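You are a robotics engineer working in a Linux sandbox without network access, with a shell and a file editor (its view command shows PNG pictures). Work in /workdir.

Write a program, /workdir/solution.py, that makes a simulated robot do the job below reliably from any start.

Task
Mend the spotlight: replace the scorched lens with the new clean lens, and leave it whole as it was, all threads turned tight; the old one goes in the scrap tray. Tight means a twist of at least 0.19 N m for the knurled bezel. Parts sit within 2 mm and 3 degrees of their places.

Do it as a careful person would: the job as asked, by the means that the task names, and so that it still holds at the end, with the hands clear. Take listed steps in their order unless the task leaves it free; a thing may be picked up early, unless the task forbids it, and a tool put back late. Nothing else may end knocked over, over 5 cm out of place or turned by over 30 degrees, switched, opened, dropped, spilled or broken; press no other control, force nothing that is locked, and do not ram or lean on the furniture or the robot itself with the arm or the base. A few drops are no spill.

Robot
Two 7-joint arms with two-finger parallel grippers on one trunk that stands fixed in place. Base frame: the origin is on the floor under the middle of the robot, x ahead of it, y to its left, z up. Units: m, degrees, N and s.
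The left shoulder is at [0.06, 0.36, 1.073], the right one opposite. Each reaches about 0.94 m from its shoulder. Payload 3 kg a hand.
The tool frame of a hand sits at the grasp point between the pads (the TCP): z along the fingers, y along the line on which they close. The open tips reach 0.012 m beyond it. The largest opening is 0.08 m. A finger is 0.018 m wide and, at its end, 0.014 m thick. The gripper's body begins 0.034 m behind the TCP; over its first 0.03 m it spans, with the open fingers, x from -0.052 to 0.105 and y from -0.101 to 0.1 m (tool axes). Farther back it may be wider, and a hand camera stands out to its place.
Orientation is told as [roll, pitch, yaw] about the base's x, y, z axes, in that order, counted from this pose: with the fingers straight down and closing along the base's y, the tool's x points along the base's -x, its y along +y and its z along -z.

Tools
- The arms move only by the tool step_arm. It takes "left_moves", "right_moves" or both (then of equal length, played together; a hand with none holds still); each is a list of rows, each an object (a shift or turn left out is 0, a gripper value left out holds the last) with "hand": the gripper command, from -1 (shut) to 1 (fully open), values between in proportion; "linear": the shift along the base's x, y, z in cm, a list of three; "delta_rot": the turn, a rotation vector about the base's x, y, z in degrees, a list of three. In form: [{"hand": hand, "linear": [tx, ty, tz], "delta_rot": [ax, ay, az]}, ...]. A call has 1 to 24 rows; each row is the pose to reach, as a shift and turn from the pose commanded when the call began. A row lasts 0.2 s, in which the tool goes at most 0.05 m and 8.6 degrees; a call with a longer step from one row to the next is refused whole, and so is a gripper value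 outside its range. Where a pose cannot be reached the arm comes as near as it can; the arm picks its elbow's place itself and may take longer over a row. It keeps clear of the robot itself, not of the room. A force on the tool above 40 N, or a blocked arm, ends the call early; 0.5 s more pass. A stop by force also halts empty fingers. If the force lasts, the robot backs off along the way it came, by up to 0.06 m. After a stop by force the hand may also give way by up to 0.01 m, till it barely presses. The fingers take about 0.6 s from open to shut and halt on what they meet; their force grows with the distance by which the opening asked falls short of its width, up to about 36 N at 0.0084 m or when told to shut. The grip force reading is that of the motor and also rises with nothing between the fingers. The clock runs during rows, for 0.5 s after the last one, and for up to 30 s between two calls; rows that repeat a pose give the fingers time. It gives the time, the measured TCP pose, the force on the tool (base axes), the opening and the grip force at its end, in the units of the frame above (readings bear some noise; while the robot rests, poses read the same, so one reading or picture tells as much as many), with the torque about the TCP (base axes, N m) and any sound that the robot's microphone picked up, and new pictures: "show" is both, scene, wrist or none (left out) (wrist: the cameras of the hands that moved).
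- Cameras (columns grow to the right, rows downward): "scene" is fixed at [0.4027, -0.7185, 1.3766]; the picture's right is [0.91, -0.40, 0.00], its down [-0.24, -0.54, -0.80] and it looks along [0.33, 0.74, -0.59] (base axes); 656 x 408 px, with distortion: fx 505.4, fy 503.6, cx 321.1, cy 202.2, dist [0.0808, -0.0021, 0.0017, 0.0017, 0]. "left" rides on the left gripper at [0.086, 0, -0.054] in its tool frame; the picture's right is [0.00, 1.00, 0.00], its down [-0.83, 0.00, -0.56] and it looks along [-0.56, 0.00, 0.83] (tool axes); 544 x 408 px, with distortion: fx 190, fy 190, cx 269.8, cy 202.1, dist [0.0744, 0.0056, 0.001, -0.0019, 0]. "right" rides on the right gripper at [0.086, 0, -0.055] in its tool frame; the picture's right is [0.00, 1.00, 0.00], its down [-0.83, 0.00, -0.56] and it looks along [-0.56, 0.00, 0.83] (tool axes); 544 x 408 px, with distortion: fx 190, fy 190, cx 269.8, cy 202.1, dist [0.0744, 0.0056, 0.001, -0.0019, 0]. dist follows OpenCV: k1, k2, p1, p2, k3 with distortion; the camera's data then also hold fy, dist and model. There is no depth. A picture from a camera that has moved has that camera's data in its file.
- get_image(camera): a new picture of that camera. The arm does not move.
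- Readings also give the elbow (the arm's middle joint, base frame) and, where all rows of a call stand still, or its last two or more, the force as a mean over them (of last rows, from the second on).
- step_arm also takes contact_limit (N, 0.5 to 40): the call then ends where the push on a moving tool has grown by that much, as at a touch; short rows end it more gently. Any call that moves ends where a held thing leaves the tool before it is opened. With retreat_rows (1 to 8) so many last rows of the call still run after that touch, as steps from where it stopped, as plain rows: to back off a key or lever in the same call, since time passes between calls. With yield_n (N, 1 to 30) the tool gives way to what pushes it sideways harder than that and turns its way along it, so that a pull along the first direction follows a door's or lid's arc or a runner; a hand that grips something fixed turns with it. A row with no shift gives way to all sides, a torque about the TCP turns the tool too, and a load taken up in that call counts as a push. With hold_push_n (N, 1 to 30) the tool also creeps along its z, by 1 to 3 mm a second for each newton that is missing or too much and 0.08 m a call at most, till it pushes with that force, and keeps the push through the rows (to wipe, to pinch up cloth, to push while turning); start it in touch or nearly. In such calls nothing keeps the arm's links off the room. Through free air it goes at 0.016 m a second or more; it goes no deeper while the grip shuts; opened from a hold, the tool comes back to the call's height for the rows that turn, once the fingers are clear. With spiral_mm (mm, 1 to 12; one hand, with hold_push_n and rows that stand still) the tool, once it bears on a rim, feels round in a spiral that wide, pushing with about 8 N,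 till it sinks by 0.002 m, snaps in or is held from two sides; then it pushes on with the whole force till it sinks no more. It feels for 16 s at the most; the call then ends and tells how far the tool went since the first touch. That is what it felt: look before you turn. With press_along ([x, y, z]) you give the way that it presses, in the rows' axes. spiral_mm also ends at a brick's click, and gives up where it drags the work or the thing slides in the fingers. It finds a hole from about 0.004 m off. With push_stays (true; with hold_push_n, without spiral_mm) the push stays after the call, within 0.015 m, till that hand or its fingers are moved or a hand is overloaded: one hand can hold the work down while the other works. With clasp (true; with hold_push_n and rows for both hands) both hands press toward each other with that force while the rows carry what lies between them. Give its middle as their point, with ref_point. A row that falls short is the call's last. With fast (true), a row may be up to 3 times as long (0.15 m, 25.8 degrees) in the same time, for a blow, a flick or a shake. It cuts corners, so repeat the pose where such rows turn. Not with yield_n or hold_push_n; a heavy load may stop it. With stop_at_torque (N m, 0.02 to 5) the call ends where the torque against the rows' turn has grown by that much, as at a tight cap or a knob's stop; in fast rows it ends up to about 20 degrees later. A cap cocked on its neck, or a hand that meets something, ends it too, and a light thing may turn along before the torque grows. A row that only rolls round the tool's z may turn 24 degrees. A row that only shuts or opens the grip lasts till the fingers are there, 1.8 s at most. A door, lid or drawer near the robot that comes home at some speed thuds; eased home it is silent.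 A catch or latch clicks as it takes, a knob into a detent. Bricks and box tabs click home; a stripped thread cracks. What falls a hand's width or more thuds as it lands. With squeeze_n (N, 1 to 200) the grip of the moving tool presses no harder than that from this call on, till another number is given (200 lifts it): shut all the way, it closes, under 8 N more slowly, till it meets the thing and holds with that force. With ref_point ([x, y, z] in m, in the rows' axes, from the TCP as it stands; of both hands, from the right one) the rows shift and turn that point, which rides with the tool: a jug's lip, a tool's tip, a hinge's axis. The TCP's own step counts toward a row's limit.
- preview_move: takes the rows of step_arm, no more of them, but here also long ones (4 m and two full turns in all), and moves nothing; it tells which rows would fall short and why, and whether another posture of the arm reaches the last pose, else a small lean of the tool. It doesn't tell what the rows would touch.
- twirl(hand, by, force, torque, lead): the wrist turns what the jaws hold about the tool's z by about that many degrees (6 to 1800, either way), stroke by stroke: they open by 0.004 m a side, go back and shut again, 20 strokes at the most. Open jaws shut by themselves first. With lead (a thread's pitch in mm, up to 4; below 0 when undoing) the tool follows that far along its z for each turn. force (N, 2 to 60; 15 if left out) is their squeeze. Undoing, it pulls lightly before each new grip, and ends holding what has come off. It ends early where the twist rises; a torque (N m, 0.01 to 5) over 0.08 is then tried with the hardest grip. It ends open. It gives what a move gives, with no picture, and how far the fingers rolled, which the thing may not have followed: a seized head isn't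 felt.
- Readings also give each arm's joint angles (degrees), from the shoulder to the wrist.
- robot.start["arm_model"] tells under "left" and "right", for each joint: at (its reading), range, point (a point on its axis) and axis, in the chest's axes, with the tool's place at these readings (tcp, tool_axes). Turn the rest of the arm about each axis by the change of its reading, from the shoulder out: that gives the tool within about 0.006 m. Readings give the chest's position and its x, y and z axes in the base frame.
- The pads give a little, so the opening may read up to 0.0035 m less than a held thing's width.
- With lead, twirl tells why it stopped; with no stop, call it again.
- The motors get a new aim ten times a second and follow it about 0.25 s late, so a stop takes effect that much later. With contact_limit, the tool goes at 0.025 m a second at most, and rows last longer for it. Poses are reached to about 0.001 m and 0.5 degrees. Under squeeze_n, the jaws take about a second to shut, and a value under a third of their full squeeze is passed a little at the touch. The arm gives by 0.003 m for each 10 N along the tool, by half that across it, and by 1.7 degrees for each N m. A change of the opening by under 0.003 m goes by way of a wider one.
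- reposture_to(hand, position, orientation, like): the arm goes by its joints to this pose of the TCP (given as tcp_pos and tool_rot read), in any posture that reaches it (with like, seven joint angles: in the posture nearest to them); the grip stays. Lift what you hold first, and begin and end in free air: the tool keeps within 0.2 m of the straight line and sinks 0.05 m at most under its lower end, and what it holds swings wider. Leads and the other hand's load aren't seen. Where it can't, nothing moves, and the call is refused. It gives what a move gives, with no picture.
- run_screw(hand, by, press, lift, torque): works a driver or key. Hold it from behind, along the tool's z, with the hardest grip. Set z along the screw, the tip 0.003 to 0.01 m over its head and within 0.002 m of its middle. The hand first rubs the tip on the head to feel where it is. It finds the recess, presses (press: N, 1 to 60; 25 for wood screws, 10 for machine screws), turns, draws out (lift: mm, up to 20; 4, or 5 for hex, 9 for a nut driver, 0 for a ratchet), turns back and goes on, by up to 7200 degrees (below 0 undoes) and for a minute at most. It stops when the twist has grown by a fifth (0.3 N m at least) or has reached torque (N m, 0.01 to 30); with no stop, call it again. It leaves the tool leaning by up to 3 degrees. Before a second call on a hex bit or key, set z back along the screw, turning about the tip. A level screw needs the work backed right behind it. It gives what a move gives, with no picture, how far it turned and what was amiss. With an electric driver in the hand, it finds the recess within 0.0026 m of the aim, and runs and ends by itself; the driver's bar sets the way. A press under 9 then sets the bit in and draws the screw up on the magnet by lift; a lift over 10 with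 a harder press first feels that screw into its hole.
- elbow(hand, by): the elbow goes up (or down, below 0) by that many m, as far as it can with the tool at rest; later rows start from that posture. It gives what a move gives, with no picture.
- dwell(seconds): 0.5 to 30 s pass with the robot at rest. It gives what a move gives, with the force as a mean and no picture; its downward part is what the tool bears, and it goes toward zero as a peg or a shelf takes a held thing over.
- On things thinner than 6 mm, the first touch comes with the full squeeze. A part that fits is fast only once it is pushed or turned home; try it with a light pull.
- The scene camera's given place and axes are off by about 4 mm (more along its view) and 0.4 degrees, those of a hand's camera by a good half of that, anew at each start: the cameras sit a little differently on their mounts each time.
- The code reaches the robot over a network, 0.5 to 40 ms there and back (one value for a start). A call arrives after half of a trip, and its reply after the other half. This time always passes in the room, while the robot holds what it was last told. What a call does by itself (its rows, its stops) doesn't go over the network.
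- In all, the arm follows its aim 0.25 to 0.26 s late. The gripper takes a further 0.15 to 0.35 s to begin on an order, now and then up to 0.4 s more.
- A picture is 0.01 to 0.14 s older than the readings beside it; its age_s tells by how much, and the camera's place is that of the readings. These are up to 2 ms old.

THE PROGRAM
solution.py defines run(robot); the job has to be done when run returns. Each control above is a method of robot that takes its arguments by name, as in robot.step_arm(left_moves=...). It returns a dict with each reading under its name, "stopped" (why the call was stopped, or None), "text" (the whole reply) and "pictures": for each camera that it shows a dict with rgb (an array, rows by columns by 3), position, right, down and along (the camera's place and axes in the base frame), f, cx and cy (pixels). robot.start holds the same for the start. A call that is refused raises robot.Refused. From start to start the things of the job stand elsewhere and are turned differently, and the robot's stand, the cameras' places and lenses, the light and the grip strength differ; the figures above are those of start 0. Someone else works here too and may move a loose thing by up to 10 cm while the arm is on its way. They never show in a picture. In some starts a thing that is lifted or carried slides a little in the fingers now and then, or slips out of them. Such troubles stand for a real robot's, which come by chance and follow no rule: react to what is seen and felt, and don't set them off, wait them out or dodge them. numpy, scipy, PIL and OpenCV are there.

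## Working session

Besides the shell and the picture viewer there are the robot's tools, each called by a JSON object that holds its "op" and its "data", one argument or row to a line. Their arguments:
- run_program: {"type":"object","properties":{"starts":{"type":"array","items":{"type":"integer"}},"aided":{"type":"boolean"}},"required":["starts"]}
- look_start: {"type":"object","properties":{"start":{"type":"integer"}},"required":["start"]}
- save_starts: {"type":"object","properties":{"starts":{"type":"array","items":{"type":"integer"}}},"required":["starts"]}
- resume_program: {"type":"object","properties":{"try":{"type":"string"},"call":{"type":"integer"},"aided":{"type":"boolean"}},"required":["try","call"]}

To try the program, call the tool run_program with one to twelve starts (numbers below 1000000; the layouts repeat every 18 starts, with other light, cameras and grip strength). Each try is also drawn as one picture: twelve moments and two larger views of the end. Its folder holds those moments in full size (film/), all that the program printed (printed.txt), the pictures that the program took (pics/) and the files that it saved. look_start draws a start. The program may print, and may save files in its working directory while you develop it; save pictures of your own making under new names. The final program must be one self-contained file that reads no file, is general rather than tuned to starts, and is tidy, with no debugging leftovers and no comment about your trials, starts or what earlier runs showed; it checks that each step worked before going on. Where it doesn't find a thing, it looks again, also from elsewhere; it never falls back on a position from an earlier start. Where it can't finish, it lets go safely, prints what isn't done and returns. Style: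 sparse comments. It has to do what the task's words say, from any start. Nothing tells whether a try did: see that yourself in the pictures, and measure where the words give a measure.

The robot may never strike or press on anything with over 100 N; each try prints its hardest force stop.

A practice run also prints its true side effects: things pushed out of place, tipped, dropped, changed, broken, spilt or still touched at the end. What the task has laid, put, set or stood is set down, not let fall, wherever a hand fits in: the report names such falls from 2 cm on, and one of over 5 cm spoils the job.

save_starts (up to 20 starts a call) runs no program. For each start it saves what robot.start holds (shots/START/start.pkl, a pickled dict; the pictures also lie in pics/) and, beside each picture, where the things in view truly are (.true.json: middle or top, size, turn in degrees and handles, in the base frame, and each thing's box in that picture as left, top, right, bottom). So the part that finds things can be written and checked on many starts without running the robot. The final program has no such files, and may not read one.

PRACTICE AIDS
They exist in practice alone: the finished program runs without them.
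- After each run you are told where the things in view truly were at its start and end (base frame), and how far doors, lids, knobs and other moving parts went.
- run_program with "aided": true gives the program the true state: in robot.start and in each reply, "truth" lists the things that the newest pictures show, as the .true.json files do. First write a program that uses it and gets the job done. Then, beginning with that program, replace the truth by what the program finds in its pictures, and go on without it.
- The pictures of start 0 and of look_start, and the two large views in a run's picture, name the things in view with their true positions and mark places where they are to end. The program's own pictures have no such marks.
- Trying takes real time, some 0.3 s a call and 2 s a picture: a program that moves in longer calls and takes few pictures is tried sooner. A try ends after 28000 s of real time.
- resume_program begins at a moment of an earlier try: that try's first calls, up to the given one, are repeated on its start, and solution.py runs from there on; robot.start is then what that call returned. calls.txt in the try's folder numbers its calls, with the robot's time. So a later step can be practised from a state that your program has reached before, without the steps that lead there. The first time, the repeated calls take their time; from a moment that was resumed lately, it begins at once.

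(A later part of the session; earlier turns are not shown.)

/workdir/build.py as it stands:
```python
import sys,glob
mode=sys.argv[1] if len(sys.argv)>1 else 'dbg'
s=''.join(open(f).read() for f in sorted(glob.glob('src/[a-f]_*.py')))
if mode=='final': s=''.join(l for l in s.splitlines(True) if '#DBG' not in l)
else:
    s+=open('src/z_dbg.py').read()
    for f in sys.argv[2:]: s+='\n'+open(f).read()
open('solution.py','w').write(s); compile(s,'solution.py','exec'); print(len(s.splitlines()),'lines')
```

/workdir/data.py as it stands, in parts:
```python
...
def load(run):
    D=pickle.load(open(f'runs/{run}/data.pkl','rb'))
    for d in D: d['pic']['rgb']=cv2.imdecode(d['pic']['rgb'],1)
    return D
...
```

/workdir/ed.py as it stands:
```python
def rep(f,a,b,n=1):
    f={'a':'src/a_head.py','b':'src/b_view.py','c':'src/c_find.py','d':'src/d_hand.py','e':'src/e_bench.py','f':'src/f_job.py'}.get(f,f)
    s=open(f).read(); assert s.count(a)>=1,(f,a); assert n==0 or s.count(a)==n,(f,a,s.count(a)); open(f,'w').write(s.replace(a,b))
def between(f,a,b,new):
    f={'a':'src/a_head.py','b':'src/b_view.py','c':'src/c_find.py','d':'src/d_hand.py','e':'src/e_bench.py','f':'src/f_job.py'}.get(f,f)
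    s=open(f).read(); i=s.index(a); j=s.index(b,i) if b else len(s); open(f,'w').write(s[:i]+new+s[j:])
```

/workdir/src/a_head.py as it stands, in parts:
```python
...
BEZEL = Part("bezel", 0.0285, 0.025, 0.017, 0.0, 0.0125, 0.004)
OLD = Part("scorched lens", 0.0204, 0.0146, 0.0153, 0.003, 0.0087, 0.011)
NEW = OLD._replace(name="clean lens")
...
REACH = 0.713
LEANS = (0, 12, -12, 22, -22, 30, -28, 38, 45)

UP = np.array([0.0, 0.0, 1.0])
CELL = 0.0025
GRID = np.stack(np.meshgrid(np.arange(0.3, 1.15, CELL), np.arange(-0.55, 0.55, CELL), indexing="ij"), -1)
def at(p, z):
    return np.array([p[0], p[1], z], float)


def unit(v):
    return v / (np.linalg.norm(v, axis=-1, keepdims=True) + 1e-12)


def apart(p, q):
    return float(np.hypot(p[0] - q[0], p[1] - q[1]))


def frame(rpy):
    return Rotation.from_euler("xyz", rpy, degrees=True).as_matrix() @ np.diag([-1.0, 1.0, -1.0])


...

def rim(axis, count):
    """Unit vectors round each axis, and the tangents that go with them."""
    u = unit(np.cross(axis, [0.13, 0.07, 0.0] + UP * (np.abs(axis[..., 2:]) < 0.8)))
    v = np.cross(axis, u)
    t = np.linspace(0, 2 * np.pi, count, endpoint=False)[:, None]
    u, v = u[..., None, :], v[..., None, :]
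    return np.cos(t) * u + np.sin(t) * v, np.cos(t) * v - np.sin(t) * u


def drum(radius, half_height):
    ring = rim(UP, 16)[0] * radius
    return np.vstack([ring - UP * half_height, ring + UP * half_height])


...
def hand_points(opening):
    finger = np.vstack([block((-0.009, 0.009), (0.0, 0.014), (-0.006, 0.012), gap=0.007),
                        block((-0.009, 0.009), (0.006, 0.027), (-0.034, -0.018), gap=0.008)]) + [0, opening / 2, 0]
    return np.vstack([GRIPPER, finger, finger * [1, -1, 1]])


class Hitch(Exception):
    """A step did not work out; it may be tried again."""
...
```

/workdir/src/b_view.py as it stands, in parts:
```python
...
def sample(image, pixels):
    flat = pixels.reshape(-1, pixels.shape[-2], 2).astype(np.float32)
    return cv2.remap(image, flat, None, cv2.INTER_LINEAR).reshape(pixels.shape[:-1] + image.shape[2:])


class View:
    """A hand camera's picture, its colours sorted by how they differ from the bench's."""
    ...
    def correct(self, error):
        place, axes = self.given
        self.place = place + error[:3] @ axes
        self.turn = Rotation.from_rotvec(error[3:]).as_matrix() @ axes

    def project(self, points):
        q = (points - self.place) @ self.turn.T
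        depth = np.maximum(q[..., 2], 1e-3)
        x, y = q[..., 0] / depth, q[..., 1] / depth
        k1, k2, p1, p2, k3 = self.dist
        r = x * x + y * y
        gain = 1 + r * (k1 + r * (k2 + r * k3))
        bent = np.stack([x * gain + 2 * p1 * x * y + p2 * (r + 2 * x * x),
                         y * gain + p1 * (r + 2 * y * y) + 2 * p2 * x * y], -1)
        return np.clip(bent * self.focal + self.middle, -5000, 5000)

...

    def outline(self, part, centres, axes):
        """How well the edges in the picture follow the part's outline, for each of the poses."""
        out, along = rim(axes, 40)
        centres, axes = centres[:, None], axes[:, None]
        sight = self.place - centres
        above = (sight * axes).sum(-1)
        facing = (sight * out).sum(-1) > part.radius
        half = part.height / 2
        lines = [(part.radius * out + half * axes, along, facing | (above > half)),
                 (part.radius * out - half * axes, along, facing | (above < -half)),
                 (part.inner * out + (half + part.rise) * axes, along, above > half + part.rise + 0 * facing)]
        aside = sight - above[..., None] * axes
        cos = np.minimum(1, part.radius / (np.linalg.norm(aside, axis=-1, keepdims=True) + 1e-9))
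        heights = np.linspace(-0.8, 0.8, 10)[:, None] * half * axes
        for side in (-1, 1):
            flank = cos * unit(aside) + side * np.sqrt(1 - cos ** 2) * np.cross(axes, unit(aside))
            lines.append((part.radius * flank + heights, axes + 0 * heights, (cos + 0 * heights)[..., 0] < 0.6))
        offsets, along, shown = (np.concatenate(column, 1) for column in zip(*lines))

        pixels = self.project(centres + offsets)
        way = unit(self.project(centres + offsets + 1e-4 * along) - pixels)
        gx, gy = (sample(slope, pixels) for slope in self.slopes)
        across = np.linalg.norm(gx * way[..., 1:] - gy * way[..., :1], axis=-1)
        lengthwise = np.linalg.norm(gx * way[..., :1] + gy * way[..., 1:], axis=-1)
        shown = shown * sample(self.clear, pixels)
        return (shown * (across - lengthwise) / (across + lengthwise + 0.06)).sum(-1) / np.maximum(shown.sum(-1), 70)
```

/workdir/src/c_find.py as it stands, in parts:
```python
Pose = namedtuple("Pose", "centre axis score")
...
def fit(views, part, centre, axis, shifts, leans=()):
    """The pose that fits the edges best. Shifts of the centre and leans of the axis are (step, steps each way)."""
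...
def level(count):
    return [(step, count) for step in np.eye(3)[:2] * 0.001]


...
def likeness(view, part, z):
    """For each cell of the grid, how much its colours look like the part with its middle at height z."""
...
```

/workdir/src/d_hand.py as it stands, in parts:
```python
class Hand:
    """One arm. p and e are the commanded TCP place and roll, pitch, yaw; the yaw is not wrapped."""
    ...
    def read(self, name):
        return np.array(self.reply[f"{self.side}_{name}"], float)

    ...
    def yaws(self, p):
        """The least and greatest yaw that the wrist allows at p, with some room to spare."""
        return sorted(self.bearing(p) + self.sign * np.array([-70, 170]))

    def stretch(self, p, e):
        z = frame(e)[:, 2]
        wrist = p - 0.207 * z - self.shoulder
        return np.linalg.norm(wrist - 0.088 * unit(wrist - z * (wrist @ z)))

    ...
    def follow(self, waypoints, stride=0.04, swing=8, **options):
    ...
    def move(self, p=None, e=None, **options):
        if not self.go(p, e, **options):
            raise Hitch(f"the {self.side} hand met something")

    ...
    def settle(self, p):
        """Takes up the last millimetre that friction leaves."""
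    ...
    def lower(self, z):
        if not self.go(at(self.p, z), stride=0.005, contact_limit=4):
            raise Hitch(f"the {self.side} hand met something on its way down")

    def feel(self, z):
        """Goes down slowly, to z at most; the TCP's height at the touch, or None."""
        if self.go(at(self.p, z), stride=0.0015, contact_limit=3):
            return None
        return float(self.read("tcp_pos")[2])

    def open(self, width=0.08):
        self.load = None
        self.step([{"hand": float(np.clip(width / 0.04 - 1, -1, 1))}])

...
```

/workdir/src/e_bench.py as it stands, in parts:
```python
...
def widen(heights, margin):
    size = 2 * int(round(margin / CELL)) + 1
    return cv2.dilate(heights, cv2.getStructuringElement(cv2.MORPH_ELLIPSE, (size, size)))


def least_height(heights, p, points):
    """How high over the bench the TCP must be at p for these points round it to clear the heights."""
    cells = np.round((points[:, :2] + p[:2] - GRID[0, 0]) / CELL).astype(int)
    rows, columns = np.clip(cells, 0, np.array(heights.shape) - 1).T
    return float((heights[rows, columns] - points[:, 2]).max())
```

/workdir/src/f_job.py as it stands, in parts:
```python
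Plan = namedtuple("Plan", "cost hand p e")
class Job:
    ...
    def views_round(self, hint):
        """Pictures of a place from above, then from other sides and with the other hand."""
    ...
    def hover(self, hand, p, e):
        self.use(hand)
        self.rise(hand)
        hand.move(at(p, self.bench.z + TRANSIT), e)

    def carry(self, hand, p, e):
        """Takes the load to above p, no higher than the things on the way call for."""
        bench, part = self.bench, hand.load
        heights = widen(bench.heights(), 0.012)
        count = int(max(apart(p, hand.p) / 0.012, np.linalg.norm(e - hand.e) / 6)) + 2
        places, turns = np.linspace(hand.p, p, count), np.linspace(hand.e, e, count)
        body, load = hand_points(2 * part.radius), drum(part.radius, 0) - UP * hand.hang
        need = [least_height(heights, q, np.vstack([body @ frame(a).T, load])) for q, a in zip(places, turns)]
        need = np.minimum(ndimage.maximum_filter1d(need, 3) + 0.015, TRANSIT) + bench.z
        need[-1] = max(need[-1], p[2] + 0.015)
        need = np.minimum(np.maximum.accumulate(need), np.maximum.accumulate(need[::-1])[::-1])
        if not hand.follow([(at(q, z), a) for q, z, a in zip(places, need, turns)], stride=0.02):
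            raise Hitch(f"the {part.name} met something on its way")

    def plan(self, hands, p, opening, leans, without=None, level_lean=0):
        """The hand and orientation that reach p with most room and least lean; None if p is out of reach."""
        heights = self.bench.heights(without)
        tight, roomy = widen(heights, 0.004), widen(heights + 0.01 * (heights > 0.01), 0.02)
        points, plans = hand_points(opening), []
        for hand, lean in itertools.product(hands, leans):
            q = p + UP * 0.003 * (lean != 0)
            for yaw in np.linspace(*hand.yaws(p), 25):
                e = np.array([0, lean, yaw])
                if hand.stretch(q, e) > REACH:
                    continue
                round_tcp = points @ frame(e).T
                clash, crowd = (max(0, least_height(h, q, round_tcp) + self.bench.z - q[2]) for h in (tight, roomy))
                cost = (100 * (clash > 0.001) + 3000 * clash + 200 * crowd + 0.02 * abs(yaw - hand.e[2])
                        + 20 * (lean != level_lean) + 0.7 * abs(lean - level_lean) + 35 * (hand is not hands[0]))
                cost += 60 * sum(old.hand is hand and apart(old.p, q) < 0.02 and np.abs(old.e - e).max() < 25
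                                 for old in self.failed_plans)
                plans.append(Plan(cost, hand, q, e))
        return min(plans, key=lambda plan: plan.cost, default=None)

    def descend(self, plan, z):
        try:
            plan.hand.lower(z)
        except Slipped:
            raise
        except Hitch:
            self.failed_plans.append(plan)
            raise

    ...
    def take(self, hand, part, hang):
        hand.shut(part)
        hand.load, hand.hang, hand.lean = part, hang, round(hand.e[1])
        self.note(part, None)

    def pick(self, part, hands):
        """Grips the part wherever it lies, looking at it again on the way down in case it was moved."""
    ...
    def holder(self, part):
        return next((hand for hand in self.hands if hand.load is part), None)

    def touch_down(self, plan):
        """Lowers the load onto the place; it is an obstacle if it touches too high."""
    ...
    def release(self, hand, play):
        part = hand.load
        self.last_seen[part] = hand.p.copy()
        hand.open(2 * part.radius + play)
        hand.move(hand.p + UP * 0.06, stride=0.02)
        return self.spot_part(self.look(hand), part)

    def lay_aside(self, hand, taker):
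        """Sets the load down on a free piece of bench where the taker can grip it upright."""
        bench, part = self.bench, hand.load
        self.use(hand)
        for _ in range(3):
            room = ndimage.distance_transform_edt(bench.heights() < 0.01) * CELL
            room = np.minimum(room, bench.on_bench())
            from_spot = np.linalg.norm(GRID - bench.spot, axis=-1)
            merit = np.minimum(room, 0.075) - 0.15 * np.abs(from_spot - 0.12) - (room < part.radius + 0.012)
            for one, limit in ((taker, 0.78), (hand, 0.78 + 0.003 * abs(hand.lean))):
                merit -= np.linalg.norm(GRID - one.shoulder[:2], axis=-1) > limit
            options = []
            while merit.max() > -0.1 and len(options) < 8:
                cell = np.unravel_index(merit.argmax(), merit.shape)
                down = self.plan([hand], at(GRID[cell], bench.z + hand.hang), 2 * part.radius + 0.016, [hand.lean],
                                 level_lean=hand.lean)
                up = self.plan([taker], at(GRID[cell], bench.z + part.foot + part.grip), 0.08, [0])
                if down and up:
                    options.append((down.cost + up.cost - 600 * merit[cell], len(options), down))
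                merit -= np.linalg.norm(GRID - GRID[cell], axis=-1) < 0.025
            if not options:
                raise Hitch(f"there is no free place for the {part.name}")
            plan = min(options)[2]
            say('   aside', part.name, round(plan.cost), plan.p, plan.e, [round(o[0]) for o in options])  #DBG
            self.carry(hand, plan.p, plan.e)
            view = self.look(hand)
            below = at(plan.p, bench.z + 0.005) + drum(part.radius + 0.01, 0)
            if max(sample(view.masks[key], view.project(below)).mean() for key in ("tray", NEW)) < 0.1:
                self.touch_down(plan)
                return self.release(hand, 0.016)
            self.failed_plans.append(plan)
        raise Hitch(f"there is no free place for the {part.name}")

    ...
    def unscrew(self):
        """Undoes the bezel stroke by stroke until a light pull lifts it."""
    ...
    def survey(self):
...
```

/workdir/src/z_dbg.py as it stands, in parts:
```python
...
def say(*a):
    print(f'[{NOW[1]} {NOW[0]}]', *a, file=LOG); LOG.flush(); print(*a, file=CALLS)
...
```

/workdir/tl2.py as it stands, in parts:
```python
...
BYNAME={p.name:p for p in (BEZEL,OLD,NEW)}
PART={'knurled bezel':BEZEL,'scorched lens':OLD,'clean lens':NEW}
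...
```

View /workdir/tmp/a.png

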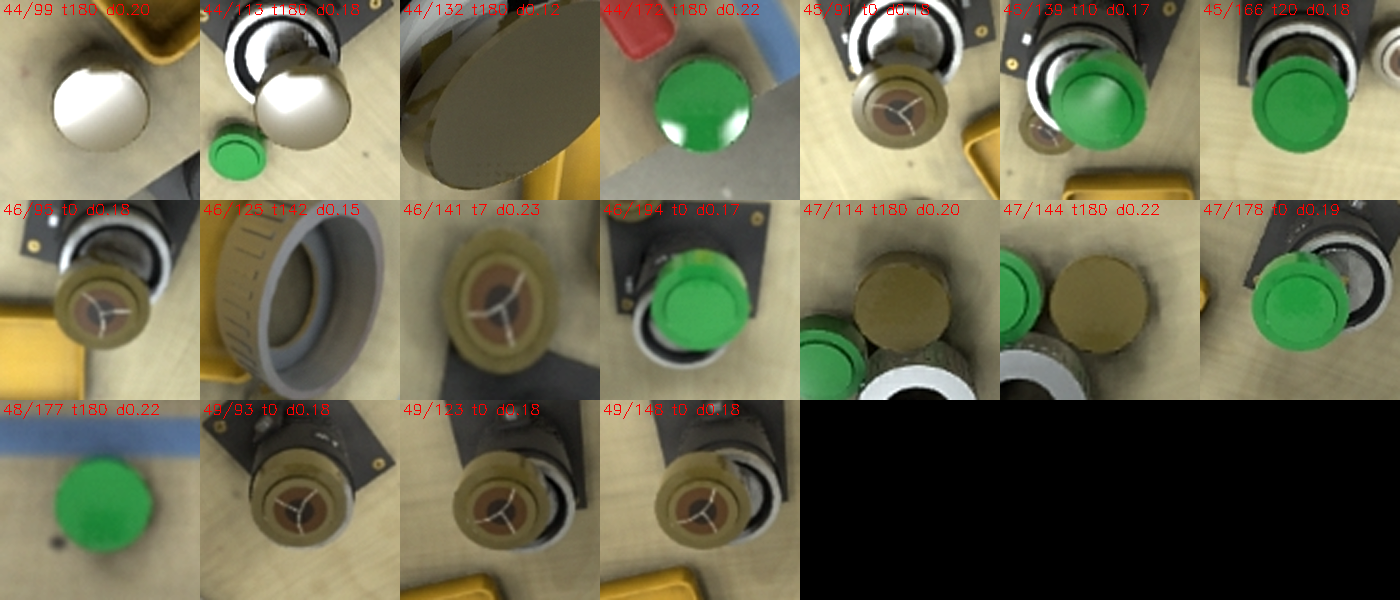

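```bash
cd /workdir && python - <<'EOF'
from ed import *
rep('a','''LEANS = (0, 12, -12, 22, -22, 30, -28, 38, 45)
''','''LEANS = (0, 12, -12, 22, -22, 30, -28, 38, 45)
SWEEP = (-28, 48)
''')
rep('a','''def rim(axis''','''def depth(part, degrees):
    """From the middle of a part tilted by so much down to its lowest point."""
    return part.radius * abs(np.sin(np.radians(degrees))) + part.foot * abs(np.cos(np.radians(degrees)))


def rim(axis''')
rep('b','''        depth = np.maximum(q[..., 2], 1e-3)
        x, y = q[..., 0] / depth, q[..., 1] / depth
''','''        ahead = np.maximum(q[..., 2], 1e-3)
        x, y = q[..., 0] / ahead, q[..., 1] / ahead
''')
rep('f','''        if not hand.follow([(at(q, z), a) for q, z, a in zip(places, need, turns)], stride=0.02):
''','''        corners = np.flatnonzero(np.r_[1, np.abs(np.diff(need, 2)) > 1e-4, 1])
        if not hand.follow([(at(places[k], need[k]), turns[k]) for k in corners], stride=0.03):
''')
between('f','    def plan(self','    def descend','''    def plan(self, hands, p, opening, leans, without=None, level_lean=0, heading=None, sweep=()):
        """The hand and orientation that reach p with most room and least lean; None if p is out of reach."""
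        heights = self.bench.heights(without)
        tight, roomy = widen(heights, 0.004), widen(heights + 0.01 * (heights > 0.01), 0.02)
        points, plans = hand_points(opening), []
        for hand, lean in itertools.product(hands, leans):
            q, (low, high) = p + UP * 0.003 * (lean != 0), hand.yaws(p)
            for yaw in np.linspace(low, high, 25) if heading is None else np.arange(low + (heading - low) % 180, high, 180):
                e, *others = [np.array([0, pitch, yaw]) for pitch in (lean, *sweep)]
                if max(hand.stretch(q, a) for a in (e, *others)) > REACH:
                    continue
                round_tcp = np.vstack([points @ frame(a).T for a in (e, *others)])
                clash, crowd = (max(0, least_height(h, q, round_tcp) + self.bench.z - q[2]) for h in (tight, roomy))
                cost = (100 * (clash > 0.001) + 3000 * clash + 200 * crowd + 0.02 * abs(yaw - hand.e[2])
                        + 20 * (lean != level_lean) + 0.7 * abs(lean - level_lean) + 35 * (hand is not hands[0]))
                cost += 60 * sum(old.hand is hand and apart(old.p, q) < 0.02 and np.abs(old.e - e).max() < 25
                                 for old in self.failed_plans)
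                plans.append(Plan(cost, hand, q, e))
        return min(plans, key=lambda plan: plan.cost, default=None)

''')
rep('f','''    def lay_aside(self, hand, taker):
        """Sets the load down on a free piece of bench where the taker can grip it upright."""''','''    def turn_over(self, hand, tilts):
        """Turns the load about the line between the pads, a quarter turn from each of the tilts.

        Before each quarter turn it rests on the bench with the fingers loosely round it, so it cannot roll away.
        """
        part, yaw, place = hand.load, hand.e[2], at(hand.p, self.bench.z)
        ahead = -frame([0, 0, yaw])[:, 0]
        for start in tilts:
            grip = UP * 0.004 - ahead * 0.004 if start == 90 else UP * (part.grip + 0.002)
            hand.open(2 * part.radius + 0.01)
            hand.move(e=[0, SWEEP[0], yaw], p=place + UP * depth(part, start) + grip, stride=0.01, swing=6)
            self.take(hand, part, hand.p[2] - place[2])
            lifted = place + UP * (np.hypot(part.radius, part.foot) + 0.005)
            turns = np.linspace([0, SWEEP[0], yaw], [0, SWEEP[1], yaw], 12)
            if not hand.follow([(lifted + frame(e) @ frame(turns[0]).T @ grip, e) for e in turns]):
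                raise Hitch(f"the {part.name} met something as it was turned over")
            if hand.feel(self.bench.z + 0.005) is None:
                raise Hitch(f"the {part.name} did not come down where it should")
            place += ahead * 0.005

    def lay_aside(self, hand, taker, tilts=()):
        """Sets the load down on a free piece of bench where the taker can grip it upright."""''')
rep('f','''                                 level_lean=hand.lean)
                up =''','''                                 level_lean=hand.lean, sweep=SWEEP if tilts else ())
                up =''')
rep('f','''                self.touch_down(plan)
                return self.release(hand, 0.016)''','''                self.touch_down(plan)
                self.turn_over(hand, tilts)
                return self.release(hand, 0.016)''')
EOF
cat > x_flip.py <<'EOF'

def run(robot):
    job = Job(robot)
    NAMES = {BEZEL: 'knurled bezel', OLD: 'scorched lens', NEW: 'clean lens'}
    T = {}
    look0 = Hand.look
    def look(self):
        v = look0(self)
        for t in self.reply.get('truth') or []: T[t['name']] = t
        return v
    Hand.look = look
    job.survey(); job.unscrew(); arm, bench = job.arm, job.bench
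    bench.locate = lambda views, part, hint=None: Pose(np.array(T[NAMES[part]]['centre']), UP, 1)
    def show(part, what):
        t = T[NAMES[part]]; say('STATE', what, part.name, t['centre'], t['tilt'], t['yaw'], arm.e, arm.read('joint angles'))
        for _ in zip(range(3), job.views_round(np.array(t['centre']))): pass
        t = T[NAMES[part]]; say('  later', t['centre'], t['tilt'], t['yaw'])
        return np.array(t['centre'])
    for part in (BEZEL, NEW, OLD):
        try:
            hand = job.holder(part) or job.pick(part, job.hands)
            if hand is not arm or hand.lean: job.lay_aside(hand, arm); job.pick(part, [arm])
            job.lay_aside(arm, arm, (0,)); yaw = arm.e[2]
            c = show(part, 'edge')
            plan = job.plan([arm], c + UP * 0.004, 0.08, LEANS, without=part, heading=yaw)
            job.hover(arm, plan.p, plan.e); arm.open(); job.look(arm); arm.settle(at(plan.p, arm.p[2])); arm.lower(plan.p[2] + 0.045); job.look(arm); arm.lower(plan.p[2]); job.take(arm, part, plan.p[2] - bench.z)
            job.lay_aside(arm, arm, (90,))
            show(part, 'flat')
            job.pick(part, [arm]); job.lay_aside(arm, arm, (180, 90))
            show(part, 'turned')
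            if T[NAMES[part]]['tilt'] > 90 and part is not OLD: job.pick(part, [arm]); job.lay_aside(arm, arm)
            if part is BEZEL: job.pick(part, [arm]); job.lay_aside(arm, arm)
        except Hitch as h:
            say('HITCH', repr(h))
            for hand in job.hands: hand.open()
EOF
python build.py dbg x_flip.py
```

```text
1143 lines
```

{"op": "run_program", "data": {
  "starts": [54,61,60],
  "aided": true
}}

```text
start 54: the program ran to its end; ended at 642 s after 396 calls; force stops 0; side effects: none; picture: runs/021_start54/film.png
truly, at the start (base frame, m): clean lens middle [0.786, 0.0, 0.749], turned 145.0 degrees; knurled bezel middle [0.765, -0.11, 0.825], turned -90.0 degrees; scorched lens middle [0.765, -0.11, 0.827], turned -90.0 degrees; scrap top [0.66, -0.25, 0.744], turned -91.0 degrees; glow paint jar middle [0.67, 0.28, 0.767], turned -90.0 degrees; red tape gun middle [0.734, 0.156, 0.769], turned 2.0 degrees; cobweb pack middle [0.77, 0.28, 0.758], turned -2.0 degrees; red plug middle [0.585, -0.459, 0.746], turned -90.0 degrees; yellow plug middle [0.629, -0.402, 0.746], turned -90.0 degrees; wall kit carton right bottom flap middle [0.63, 0.42, 0.744], turned to -0.0 degrees (shut 90.0, open 0.0); scrap tray middle [0.66, -0.25, 0.752], turned -91.0 degrees; blue plug middle [0.673, -0.414, 0.746], turned -90.0 degrees; wall kit carton back bottom flap middle [0.626, 0.45, 0.751], turned to 0.0 degrees (shut 90.0, open 0.0); wall kit carton right wall middle [0.715, 0.42, 0.744], turned to 2.0 degrees (shut 90.0, open 0.0)
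truly, at the end (base frame, m): clean lens middle [0.603, -0.137, 0.749], turned 118.0 degrees; knurled bezel middle [0.655, -0.062, 0.753], turned -27.0 degrees; scorched lens middle [0.682, 0.02, 0.749], turned 176.0 degrees; scrap top [0.66, -0.25, 0.744], turned -91.0 degrees; red tape gun middle [0.734, 0.16, 0.769], turned 0.0 degrees; glow paint jar middle [0.67, 0.28, 0.767], turned -90.0 degrees; cobweb pack middle [0.77, 0.28, 0.758], turned -2.0 degrees; scrap tray middle [0.66, -0.25, 0.752], turned -91.0 degrees; wall kit carton back bottom flap middle [0.626, 0.45, 0.751], turned to 0.0 degrees (shut 90.0, open 0.0); spotlight leaflet middle [1.03, -0.051, 0.873], turned -94.0 degrees; wall kit carton right bottom flap middle [0.63, 0.42, 0.744], turned to -0.0 degrees (shut 90.0, open 0.0); marking tape roll middle [0.87, 0.28, 0.752], turned 0.0 degrees; wall kit carton front bottom flap middle [0.626, 0.6, 0.742], turned to 0.0 degrees (shut 90.0, open 0.0); wall kit carton left bottom flap middle [0.63, 0.63, 0.748], turned to 0.0 degrees (shut 90.0, open 0.0); wall kit carton back wall middle [0.715, 0.45, 0.751], turned to 178.0 degrees (shut 90.0, open 0.0); wall kit carton right wall middle [0.715, 0.42, 0.744], turned to 2.0 degrees (shut 90.0, open 0.0)
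truly, parts that move: wall kit carton right bottom flap turns from 90 (shut) to 0 (open) degrees: -0 at the start, -0 to -0 on the way, -0 at the end; wall kit carton back bottom flap turns from 90 (shut) to 0 (open) degrees: 0 at the start, 0 to 0 on the way, 0 at the end; wall kit carton right wall turns from 90 (shut) to 0 (open) degrees: 2 at the start, 2 to 2 on the way, 2 at the end; wall kit carton back wall turns from 90 (shut) to 0 (open) degrees: 178 at the start, 178 to 178 on the way, 178 at the end; wall kit carton front bottom flap turns from 90 (shut) to 0 (open) degrees: 0 at the start, 0 to 0 on the way, 0 at the end; wall kit carton left bottom flap turns from 90 (shut) to 0 (open) degrees: 0 at the start, 0 to 0 on the way, 0 at the end; wall kit carton right top flap turns from 90 (shut) to 0 (open) degrees: -0 at the start, -0 to -0 on the way, -0 at the end

start 61: the program ran to its end; ended at 663 s after 430 calls; force stops 0; side effects: none; picture: runs/021_start61/film.png
truly, at the start (base frame, m): clean lens middle [0.662, 0.055, 0.749], turned 75.0 degrees; knurled bezel middle [0.765, 0.09, 0.825], turned -90.0 degrees; scorched lens middle [0.765, 0.09, 0.827], turned -90.0 degrees; scrap top [0.707, -0.058, 0.744], turned -92.0 degrees; red plug middle [0.585, -0.259, 0.746], turned -90.0 degrees; yellow plug middle [0.629, -0.202, 0.746], turned -90.0 degrees; blue plug middle [0.673, -0.214, 0.746], turned -90.0 degrees; green plug middle [0.717, -0.252, 0.746], turned -90.0 degrees; scrap tray middle [0.707, -0.058, 0.752], turned -92.0 degrees; red tape gun middle [0.734, 0.356, 0.769], turned 2.0 degrees; glow paint jar middle [0.67, 0.48, 0.767], turned -90.0 degrees
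truly, at the end (base frame, m): clean lens middle [0.614, 0.107, 0.749], turned -144.0 degrees; knurled bezel middle [0.68, 0.174, 0.753], turned -51.0 degrees; scorched lens middle [0.599, 0.024, 0.749], turned 7.0 degrees; scrap top [0.707, -0.058, 0.744], turned -92.0 degrees; scrap tray middle [0.707, -0.058, 0.752], turned -92.0 degrees; yellow plug middle [0.629, -0.202, 0.746], turned -90.0 degrees; blue plug middle [0.673, -0.214, 0.746], turned -90.0 degrees; red plug middle [0.585, -0.259, 0.746], turned -90.0 degrees; green plug middle [0.717, -0.252, 0.746], turned -90.0 degrees; red tape gun middle [0.734, 0.356, 0.769], turned 2.0 degrees; spotlight leaflet middle [1.033, 0.065, 0.873], turned -90.0 degrees

start 60: the program ran to its end; ended at 591 s after 358 calls; force stops 0; side effects: none; picture: runs/021_start60/film.png
truly, at the start (base frame, m): clean lens middle [0.735, -0.131, 0.749], turned -161.0 degrees; knurled bezel middle [0.765, -0.01, 0.825], turned -90.0 degrees; scorched lens middle [0.765, -0.01, 0.827], turned -90.0 degrees; scrap top [0.669, 0.058, 0.744], turned 158.0 degrees; yellow plug middle [0.629, -0.302, 0.746], turned -90.0 degrees; blue plug middle [0.673, -0.314, 0.746], turned -90.0 degrees; red plug middle [0.585, -0.359, 0.746], turned -90.0 degrees; green plug middle [0.717, -0.352, 0.746], turned -90.0 degrees; scrap tray middle [0.669, 0.058, 0.752], turned 158.0 degrees; red tape gun middle [0.734, 0.256, 0.769], turned 2.0 degrees; glow paint jar middle [0.67, 0.38, 0.767], turned -90.0 degrees; cobweb pack middle [0.77, 0.38, 0.758], turned -2.0 degrees
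truly, at the end (base frame, m): clean lens middle [0.711, -0.145, 0.749], turned -162.0 degrees; knurled bezel middle [0.652, -0.078, 0.753], turned 63.0 degrees; scorched lens middle [0.619, -0.153, 0.749], turned -161.0 degrees; scrap top [0.669, 0.058, 0.744], turned 158.0 degrees; yellow plug middle [0.629, -0.302, 0.746], turned -90.0 degrees; blue plug middle [0.673, -0.314, 0.746], turned -90.0 degrees; red plug middle [0.585, -0.359, 0.746], turned -90.0 degrees; scrap tray middle [0.669, 0.058, 0.752], turned 158.0 degrees; green plug middle [0.717, -0.352, 0.746], turned -90.0 degrees; wall kit carton back bottom flap middle [0.626, 0.55, 0.751], turned to 0.0 degrees (shut 90.0, open 0.0); wall kit carton right bottom flap middle [0.63, 0.52, 0.744], turned to -0.0 degrees (shut 90.0, open 0.0); glow paint jar middle [0.67, 0.38, 0.767], turned -90.0 degrees; wall kit carton right wall middle [0.715, 0.52, 0.744], turned to 2.0 degrees (shut 90.0, open 0.0); wall kit carton back wall middle [0.715, 0.55, 0.751], turned to 178.0 degrees (shut 90.0, open 0.0)
truly, parts that move: wall kit carton right bottom flap turns from 90 (shut) to 0 (open) degrees: -0 at the start, -0 to -0 on the way, -0 at the end; wall kit carton right wall turns from 90 (shut) to 0 (open) degrees: 2 at the start, 2 to 2 on the way, 2 at the end; wall kit carton back bottom flap turns from 90 (shut) to 0 (open) degrees: 0 at the start, 0 to 0 on the way, 0 at the end; wall kit carton back wall turns from 90 (shut) to 0 (open) degrees: 178 at the start, 178 to 178 on the way, 178 at the end
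```

```bash
cd /workdir; for s in 54 61 60; do echo "--- $s"; grep "STATE\|later\|HITCH\|HEARD\|aside" runs/021_start$s/log.txt | cut -c1-190 | sed 's/  */ /g'; done; grep -n "stopped" runs/021_start54/moves.txt | grep -v "'contact_limit': 3\|stop_at" | cut -c1-260 | head
```

```text
--- 54
[69 100.3] aside bezel 137 [ 0.6425 -0.04 0.7566] [ 0. 0. 118.7825] [130, 162, 389, 162, 167, 133, 93, 100]
[81 121.5] STATE edge bezel [0.647, -0.029, 0.77] 90 29.0 [ -0.3 48. 118.6] [ 38. 45.8 2.7 90. -53.8 68.8 -46.7]
[88 134.2] later [0.647, -0.029, 0.77] 90 29.0
[96 148.0] aside bezel 2 [ 0.6425 -0.04 0.774 ] [ 0. 0. 118.7825] [-25, 106, 285, 106, 106, -25, -41, -37]
[108 167.8] STATE flat bezel [0.644, -0.042, 0.753] 180 103.0 [ -0.1 48.1 118.9] [ 44.7 46.9 -6.2 90.1 -48.2 64.8 -48.7]
[115 181.2] later [0.644, -0.042, 0.753] 180 103.0
[134 207.3] aside bezel 6 [ 0.6425 -0.04 0.7566] [ 0. 0. 118.7825] [131, 160, 387, 162, 167, 131, -36, 86]
[151 237.4] STATE turned bezel [0.64, -0.031, 0.753] 0 -24.0 [ 0. 48.2 118.5] [ 54.5 48.4 -18. 90.3 -38.8 61.5 -52.8]
[158 250.4] later [0.64, -0.031, 0.753] 0 -24.0
[173 268.2] aside bezel 0 [ 0.655 -0.0625 0.7566] [ 0. 0. 196.5651] [-45, -43, -43, -45, -44, -11, -42, -43]
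[195 300.0] aside clean lens 3 [ 0.8 -0.225 0.7656] [ 0. -12. 60.3389] [-40, -13, -13, -18, 222, -26, -17, -27]
[214 330.3] aside clean lens 7 [ 0.615 -0.14 0.7598] [ 0. 0. 161.6232] [377, 362, 356, 347, 355, 172, -21, 469]
[226 350.2] STATE edge clean lens [0.61, -0.137, 0.761] 90 -108.0 [ -0.2 47.9 161.3] [ 88.9 58.1 -62.3 134. -20.5 -11.8 -87.7]
[233 364.4] later [0.61, -0.137, 0.761] 90 -108.0
[244 380.4] aside clean lens 3 [ 0.605 -0.1375 0.771 ] [ 0. -22. 162.2081] [295, 312, 311, 321, 312, -30, 320, 136]
[256 399.4] STATE flat clean lens [0.609, -0.139, 0.749] 180 -44.0 [ 0.3 47.8 162.7] [ 84.7 55.8 -46.9 131.1 41.9 -13.4 -146.3]
[263 413.7] later [0.609, -0.139, 0.749] 180 -44.0
[276 432.4] aside clean lens 7 [ 0.605 -0.1375 0.7598] [ 0. 0. 162.2081] [377, 345, 356, 347, -27, 355, 172, 546]
[293 463.4] STATE turned clean lens [0.603, -0.137, 0.749] 0 118.0 [ 0.3 48.2 162. ] [ 98.6 73. -57.1 122. 97.2 5.3 -185.9]
[300 477.6] later [0.603, -0.137, 0.749] 0 118.0
[311 489.9] aside scorched lens 362 [0.6875 0.0175 0.7598] [ 0. 0. 151.0308] [379, 348, 358, 349, 357, 549, 332, 469]
[323 512.7] STATE edge scorched lens [0.682, 0.02, 0.761] 90 -119.0 [ -0.9 47.7 150.4] [ 91.9 82.3 -66.7 94.7 38.3 30.3 -118.4]
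[330 526.2] later [0.682, 0.02, 0.761] 90 -119.0
[340 541.6] aside scorched lens 264 [0.6875 0.0175 0.771 ] [ 0. -28. 151.0308] [275, 311, 310, 321, 312, 319, 492, 233]
[352 562.1] STATE flat scorched lens [0.682, 0.021, 0.749] 180 -108.0 [ -0.1 47.8 151.3] [ 89. 79.7 -63.8 94.3 32.3 27.6 -115.4]
[359 575.8] later [0.682, 0.021, 0.749] 180 -108.0
[372 594.6] aside scorched lens 301 [0.6875 0.0175 0.7598] [ 0. 0. 151.0308] [378, 345, 357, 347, 356, 547, 269, 471]
[389 628.0] STATE turned scorched lens [0.682, 0.02, 0.749] 0 176.0 [ 0.6 47.8 151.4] [ 90.1 80.4 -64.7 94.2 33.4 29.3 -115.7]
[396 642.0] later [0.682, 0.02, 0.749] 0 176.0
--- 61
[104 138.1] aside bezel 180 [0.6625 0.1525 0.7565] [ 0. 0. -179.0151] [280, 137, 167, 422, 353, 424, 290, 155]
[117 163.2] STATE edge bezel [0.655, 0.154, 0.77] 90 91.0 [ 0.5 48.2 -178.9] [ 25.8 32.1 -7.9 113.7 -134.2 16.1 -27.8]
[124 177.4] later [0.655, 0.154, 0.77] 90 91.0
[134 194.9] aside bezel 6 [0.655 0.1775 0.774 ] [ 0. 0. -187.0635] [214, -22, 108, 297, 260, 303, 182, -37]
[147 220.0] STATE flat bezel [0.659, 0.177, 0.753] 0 -142.0 [ -0.3 47.7 -187.2] [ -28.5 41.1 43.4 120.2 -141.2 29.1 -55.8]
[155 235.2] later [0.659, 0.177, 0.753] 0 -142.0
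[171 253.6] aside bezel 6 [0.655 0.1775 0.7565] [ 0. 0. -187.0635] [265, 133, 160, 343, 277, 362, 236, -37]
[188 283.5] STATE turned bezel [0.646, 0.177, 0.753] 180 -52.0 [ 0. 47.9 -187. ] [ -34.4 44. 49. 122.3 -141.7 32.4 -59.3]
[195 298.0] later [0.646, 0.177, 0.753] 180 -52.0
[210 315.6] aside bezel 0 [0.68 0.175 0.7565] [ 0. 0. -186.6254] [-37, -12, -41, -45, -34, -39, -35, -38]
[232 341.9] aside bezel 0 [0.68 0.175 0.7565] [ 0. 0. -186.6254] [-38, -12, -41, -45, -34, -39, -35, -38]
[256 369.9] aside clean lens 8 [0.5975 0.15 0.7594] [ 0. 0. -91.3533] [334, 365, 360, 108, 324, 352, -21, 102]
[268 390.5] STATE edge clean lens [0.586, 0.144, 0.761] 90 178.0 [ 0.4 48.1 -91.2] [ 4.1 49.5 37.3 95.2 -62.6 91.2 -24.5]
[275 402.6] later [0.586, 0.144, 0.761] 90 178.0
[284 418.4] aside clean lens 6 [0.6225 0.0525 0.765 ] [ 0. 0. -198.6761] [105, 292, 82, 281, -32, 258, -24, 258]
[296 440.4] STATE flat clean lens [0.621, 0.054, 0.749] 180 28.0 [ 0.2 47.9 -198.7] [ -22.5 49.2 49.7 117.7 -140.4 33. -64.3]
[304 455.7] later [0.621, 0.054, 0.749] 180 28.0
[315 470.2] aside clean lens 14 [0.615 0.1075 0.7597] [ 0. 0. -94.4758] [121, 312, 99, 301, 77, 277, -21, 278]
[332 502.4] STATE turned clean lens [0.614, 0.107, 0.749] 0 -144.0 [ 0.1 47.9 -94.7] [ 7.1 55.4 39.4 87.4 -66.4 94.6 -26.9]
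[339 514.6] later [0.614, 0.107, 0.749] 0 -144.0
[346 523.8] aside scorched lens 5 [0.6 0.025 0.7597] [ 0. 0. -181.8267] [312, 301, 354, 278, -26, 300, 125, 313]
[358 543.3] STATE edge scorched lens [0.594, 0.02, 0.761] 90 -91.0 [ 0.4 48.4 -181.8] [ -15.6 45.8 51.8 122.2 -126.3 50.5 -55.5]
[365 557.5] later [0.594, 0.02, 0.761] 90 -91.0
[374 571.1] aside scorched lens 4 [0.6 0.025 0.765] [ 0. 0. -181.8267] [295, 283, 337, 261, -27, 283, 109, 295]
[386 590.0] STATE flat scorched lens [0.6, 0.023, 0.749] 180 -92.0 [ -0.3 47.9 -182.1] [ -18.9 52.3 55.8 120.5 -128. 54.8 -59.8]
[393 604.0] later [0.6, 0.023, 0.749] 180 -92.0
[406 620.4] aside scorched lens 5 [0.6 0.025 0.7597] [ 0. 0. -91.8267] [311, 300, 353, 278, -26, 299, 126, 311]
[423 651.1] STATE turned scorched lens [0.599, 0.024, 0.749] 0 7.0 [ -0.5 47.8 -91.7] [ 15.2 66.7 45.4 69.5 -68.1 105.9 -25.1]
[430 663.4] later [0.599, 0.024, 0.749] 0 7.0
--- 60
[69 95.5] aside bezel 21 [ 0.6275 -0.0725 0.7565] [ 0. 0. 176.8752] [122, -21, 151, 290, 208, 626, 256, 122]
[81 116.2] STATE edge bezel [0.62, -0.07, 0.77] 90 87.0 [ 0.1 47.7 176.9] [ 52.8 34.8 -27.2 114.4 -113.9 13.6 -31.5]
[88 130.2] later [0.62, -0.07, 0.77] 90 87.0
[99 144.9] aside bezel 1 [ 0.615 -0.095 0.774] [ 0. 0. 135.5318] [-35, -32, -33, -27, -39, -31, 199, -17]
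[111 165.4] STATE flat bezel [0.616, -0.094, 0.753] 180 118.0 [ 0.4 48. 135.7] [ 81.8 49.7 -50.3 116.9 -26.7 27.8 -67.4]
[118 178.9] later [0.616, -0.094, 0.753] 180 118.0
[129 193.9] aside bezel 7 [ 0.615 -0.095 0.7565] [ 0. 0. 185.5318] [122, -21, -22, 82, -33, -32, 255, 118]
[146 224.7] STATE turned bezel [0.615, -0.097, 0.753] 0 82.0 [ -0.4 48. 185.2] [ 10.4 30.4 14.8 120.8 -134.3 25.6 -36.1]
[153 238.9] later [0.615, -0.097, 0.753] 0 82.0
[165 254.9] aside bezel 0 [ 0.6525 -0.0775 0.7565] [ 0. 0. 175.4994] [-43, -41, -41, -40, -40, -39, -11, -26]
[185 282.8] aside clean lens 7 [ 0.595 -0.145 0.7594] [ 0. 0. 161.9029] [151, -20, 117, 97, -14, 251, -14, 569]
[197 302.3] STATE edge clean lens [0.591, -0.144, 0.761] 90 -108.0 [ 0.2 47.8 162.1] [ 39.5 25.9 -13.4 127.8 -107.4 28.8 -32.1]
[204 316.1] later [0.591, -0.144, 0.761] 90 -108.0
[214 330.5] aside clean lens 141 [ 0.7125 -0.145 0.765 ] [ 0. 0. 168.2451] [291, 332, 266, 306, 352, 108, 355, 132]
[226 352.4] STATE flat clean lens [0.716, -0.145, 0.749] 180 -111.0 [ 0.1 48. 167.9] [ 67.6 60. -52.5 116. -16.5 -13.8 -104. ]
[233 366.9] later [0.716, -0.145, 0.749] 180 -111.0
[245 384.1] aside clean lens 159 [ 0.7125 -0.145 0.7597] [ 0. 0. 168.2451] [350, 307, 281, 322, 356, 125, 346, 150]
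[262 418.2] STATE turned clean lens [0.711, -0.145, 0.749] 0 -162.0 [ 0.2 48.2 168.5] [ 66.3 57.6 -44.4 117.3 15.5 -14.8 -136.3]
[269 432.8] later [0.711, -0.145, 0.749] 0 -162.0
[275 441.4] aside scorched lens 110 [ 0.62 -0.1525 0.7597] [ 0. 0. 190.3405] [359, 364, 149, 97, 562, 313, 91, 562]
[287 464.5] STATE edge scorched lens [0.614, -0.155, 0.761] 90 -80.0 [ 0.2 47.8 190.7] [ -18. 33.2 35.8 125.7 -148.1 27.6 -41.4]
[295 479.9] later [0.614, -0.155, 0.761] 90 -80.0
[305 497.9] aside scorched lens 3 [ 0.595 -0.145 0.771] [ 0. -12. 1.9029] [321, 328, 114, -23, 526, 276, -17, 525]
[317 517.2] STATE flat scorched lens [0.592, -0.145, 0.749] 0 -101.0 [ 0.2 48.1 1.7] [ 1.1 58.6 24.1 71.1 -4.6 99.4 22.6]
[324 529.0] later [0.592, -0.145, 0.749] 0 -101.0
[334 545.0] aside scorched lens 112 [ 0.62 -0.1525 0.7597] [ 0. 0. 190.3405] [356, 363, 150, 93, 560, 310, 92, 559]
[351 576.4] STATE turned scorched lens [0.619, -0.153, 0.749] 180 -161.0 [ -0.2 47.9 190.1] [ -10.8 32.4 28.9 123.4 -148.5 25.2 -37.6]
[358 591.4] later [0.619, -0.153, 0.749] 180 -161.0
```

```bash
cd /workdir
python - <<'EOF'
from ed import *
between('b','    def outline(self',None,'''    def edges(self, points, along):
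        """How clearly the picture has an edge along the given ways at these points, and which of them it shows."""
        pixels = self.project(points)
        way = unit(self.project(points + 1e-4 * along) - pixels)
        gx, gy = (sample(slope, pixels) for slope in self.slopes)
        across = np.linalg.norm(gx * way[..., 1:] - gy * way[..., :1], axis=-1)
        lengthwise = np.linalg.norm(gx * way[..., :1] + gy * way[..., 1:], axis=-1)
        return (across - lengthwise) / (across + lengthwise + 0.06), sample(self.clear, pixels)

    def outline(self, part, centres, axes):
        """How well the edges in the picture follow the part's outline, for each of the poses."""
        out, along = rim(axes, 40)
        centres, axes = centres[:, None], axes[:, None]
        sight = self.place - centres
        above = (sight * axes).sum(-1)
        facing = (sight * out).sum(-1) > part.radius
        half = part.height / 2
        lines = [(part.radius * out + half * axes, along, facing | (above > half)),
                 (part.radius * out - half * axes, along, facing | (above < -half))]
        if part.inner:
            lines.append((part.inner * out + (half + part.rise) * axes, along, above > half + part.rise + 0 * facing))
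        aside = sight - above[..., None] * axes
        cos = np.minimum(1, part.radius / (np.linalg.norm(aside, axis=-1, keepdims=True) + 1e-9))
        heights = np.linspace(-0.8, 0.8, 10)[:, None] * half * axes
        for side in (-1, 1):
            flank = cos * unit(aside) + side * np.sqrt(1 - cos ** 2) * np.cross(axes, unit(aside))
            lines.append((part.radius * flank + heights, axes + 0 * heights, (cos + 0 * heights)[..., 0] < 0.6))
        offsets, along, shown = (np.concatenate(column, 1) for column in zip(*lines))
        marks, clear = self.edges(centres + offsets, along)
        return (shown * clear * marks).sum(-1) / np.maximum((shown * clear).sum(-1), 70)
''')
EOF
cat > mk.py <<'EOF'
# sample list of (run, tag, part) with the part at rest and in view
from tl2 import *
import glob,os,sys
def samples(runs,maxd=.36):
    for r in runs:
        for d in load(r):
            v=None
            for t in d['truth'] or []:
                if t['name'] not in PART: continue
                part=PART[t['name']]; c=np.array(t['centre'])
                if d['load']==part.name or c[2]<.7: continue
                if v is None:
                    v=View(d['pic'],d['hue'],d['tcp'],frame(d['rot']),float(d['w']),BYNAME.get(d['load'])); v.correct(d['err'])
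                dist=np.linalg.norm(c-v.place)
                if dist>maxd: continue
                u=v.project(c+drum(.02,.008))
                if (u<3).any() or (u[:,0]>540).any() or sample(v.masks['seen'],u).mean()<.85: continue
                T={x['name']:x for x in d['truth']}
                yield r,d,v,part,t,c,dist,T
ALL=sorted(os.path.basename(p) for p in glob.glob('runs/0*') if int(os.path.basename(p)[:3])>=17 and os.path.exists(p+'/data.pkl'))
EOF
cat > t9.py <<'EOF'
from mk import *
R=[]
for r,d,v,part,t,c,dist,T in samples([x for x in ALL if x[:3] in('019','020','021')],.3):
    if t['tilt'] not in (0,180) or c[2]>.76 or part is OLD: continue
    if np.degrees(np.arccos((v.place-c)[2]/dist))>48: continue
    plain=part._replace(inner=0)
    pose=fit([v],plain,at(c,c[2]),UP,level(4))
    out,along=rim(UP,40); rs=[]
    for dr in np.arange(-2,2.1,.5)*1e-3:
        m,cl=v.edges(pose.centre+(part.inner+dr)*out+UP*(part.height/2+part.rise),along); rs.append((m*cl).sum()/max(cl.sum(),20))
    lk=sample(likeness(v,part,.74+part.foot),((c[:2]-GRID[0,0])/CELL)[::-1][None])[0]
    R.append((part.name,t['tilt'],dist,pose.score,1000*apart(pose.centre,c),lk,r,d['tag'],rs))
pickle.dump(R,open('tmp/ring.pkl','wb'))
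np.set_printoptions(precision=2)
for n in ('bezel','clean lens'):
  for tl in (0,180):
    for lo,hi in ((0,.16),(.16,.23),(.23,.3)):
        S=[x for x in R if x[0]==n and x[1]==tl and lo<=x[2]<hi]
        if not S: continue
        A=np.array([x[-1] for x in S]); q=[0,5,50,95,100]
        print(n,tl,lo,len(S),'ring',np.percentile(A[:,2:7].max(1),q),'fit',np.percentile([x[3] for x in S],[0,50]),'err',np.percentile([x[4] for x in S],[50,100]),'like',np.percentile([x[5] for x in S],[0,50]),'prof',np.median(A,0))
EOF
time python t9.py
```

```text
bezel 0 0 27 ring [0.64 0.66 0.75 0.81 0.82] fit [0.46 0.51] err [0.63 2.4 ] like [0.9 1. ] prof [0.43 0.58 0.68 0.73 0.75 0.69 0.55 0.3  0.12]
bezel 0 0.16 45 ring [0.64 0.72 0.78 0.82 0.83] fit [0.31 0.52] err [0.87 2.49] like [0.55 1.  ] prof [0.53 0.67 0.74 0.77 0.78 0.74 0.64 0.49 0.29]
bezel 0 0.23 59 ring [0.7  0.74 0.78 0.82 0.84] fit [0.46 0.53] err [1.25 2.46] like [0.84 1.  ] prof [0.67 0.74 0.77 0.78 0.78 0.76 0.7  0.61 0.5 ]
bezel 180 0 7 ring [-0.01  0.    0.08  0.1   0.11] fit [0.44 0.49] err [0.73 2.56] like [0.18 0.69] prof [0.02 0.04 0.07 0.08 0.07 0.05 0.04 0.05 0.05]
bezel 180 0.16 13 ring [-0.06 -0.02  0.14  0.46  0.49] fit [0.35 0.51] err [1.28 3.16] like [0.21 0.58] prof [0.13 0.13 0.13 0.12 0.12 0.13 0.12 0.12 0.12]
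bezel 180 0.23 24 ring [-0.06 -0.05  0.18  0.33  0.36] fit [0.38 0.51] err [2.01 4.15] like [0.23 0.61] prof [0.11 0.12 0.12 0.13 0.14 0.16 0.18 0.19 0.2 ]
clean lens 0 0 35 ring [0.22 0.27 0.46 0.5  0.51] fit [0.48 0.69] err [0.66 2.88] like [0.72 0.99] prof [0.17 0.27 0.36 0.38 0.38 0.41 0.44 0.47 0.52]
clean lens 0 0.16 70 ring [0.07 0.34 0.45 0.52 0.58] fit [0.47 0.71] err [0.99 4.57] like [0.54 0.99] prof [0.21 0.31 0.38 0.41 0.39 0.38 0.44 0.52 0.58]
clean lens 0 0.23 100 ring [0.13 0.22 0.46 0.55 0.58] fit [0.23 0.7 ] err [1.5  6.29] like [0.1  0.98] prof [0.28 0.37 0.42 0.42 0.4  0.39 0.42 0.5  0.58]
clean lens 180 0 5 ring [0.11 0.12 0.2  0.25 0.26] fit [0.61 0.65] err [0.51 1.29] like [0.7  0.93] prof [0.04 0.03 0.03 0.05 0.07 0.13 0.2  0.25 0.28]
clean lens 180 0.16 8 ring [0.02 0.03 0.15 0.42 0.47] fit [0.46 0.71] err [1.14 1.47] like [0.62 0.98] prof [0.03 0.04 0.05 0.07 0.08 0.12 0.15 0.19 0.29]
clean lens 180 0.23 18 ring [0.15 0.2  0.37 0.46 0.5 ] fit [0.65 0.74] err [0.97 2.48] like [0.22 0.98] prof [0.1  0.14 0.18 0.23 0.28 0.33 0.37 0.4  0.44]
real	0m26.048s
user	0m24.256s
sys	0m1.147s
```

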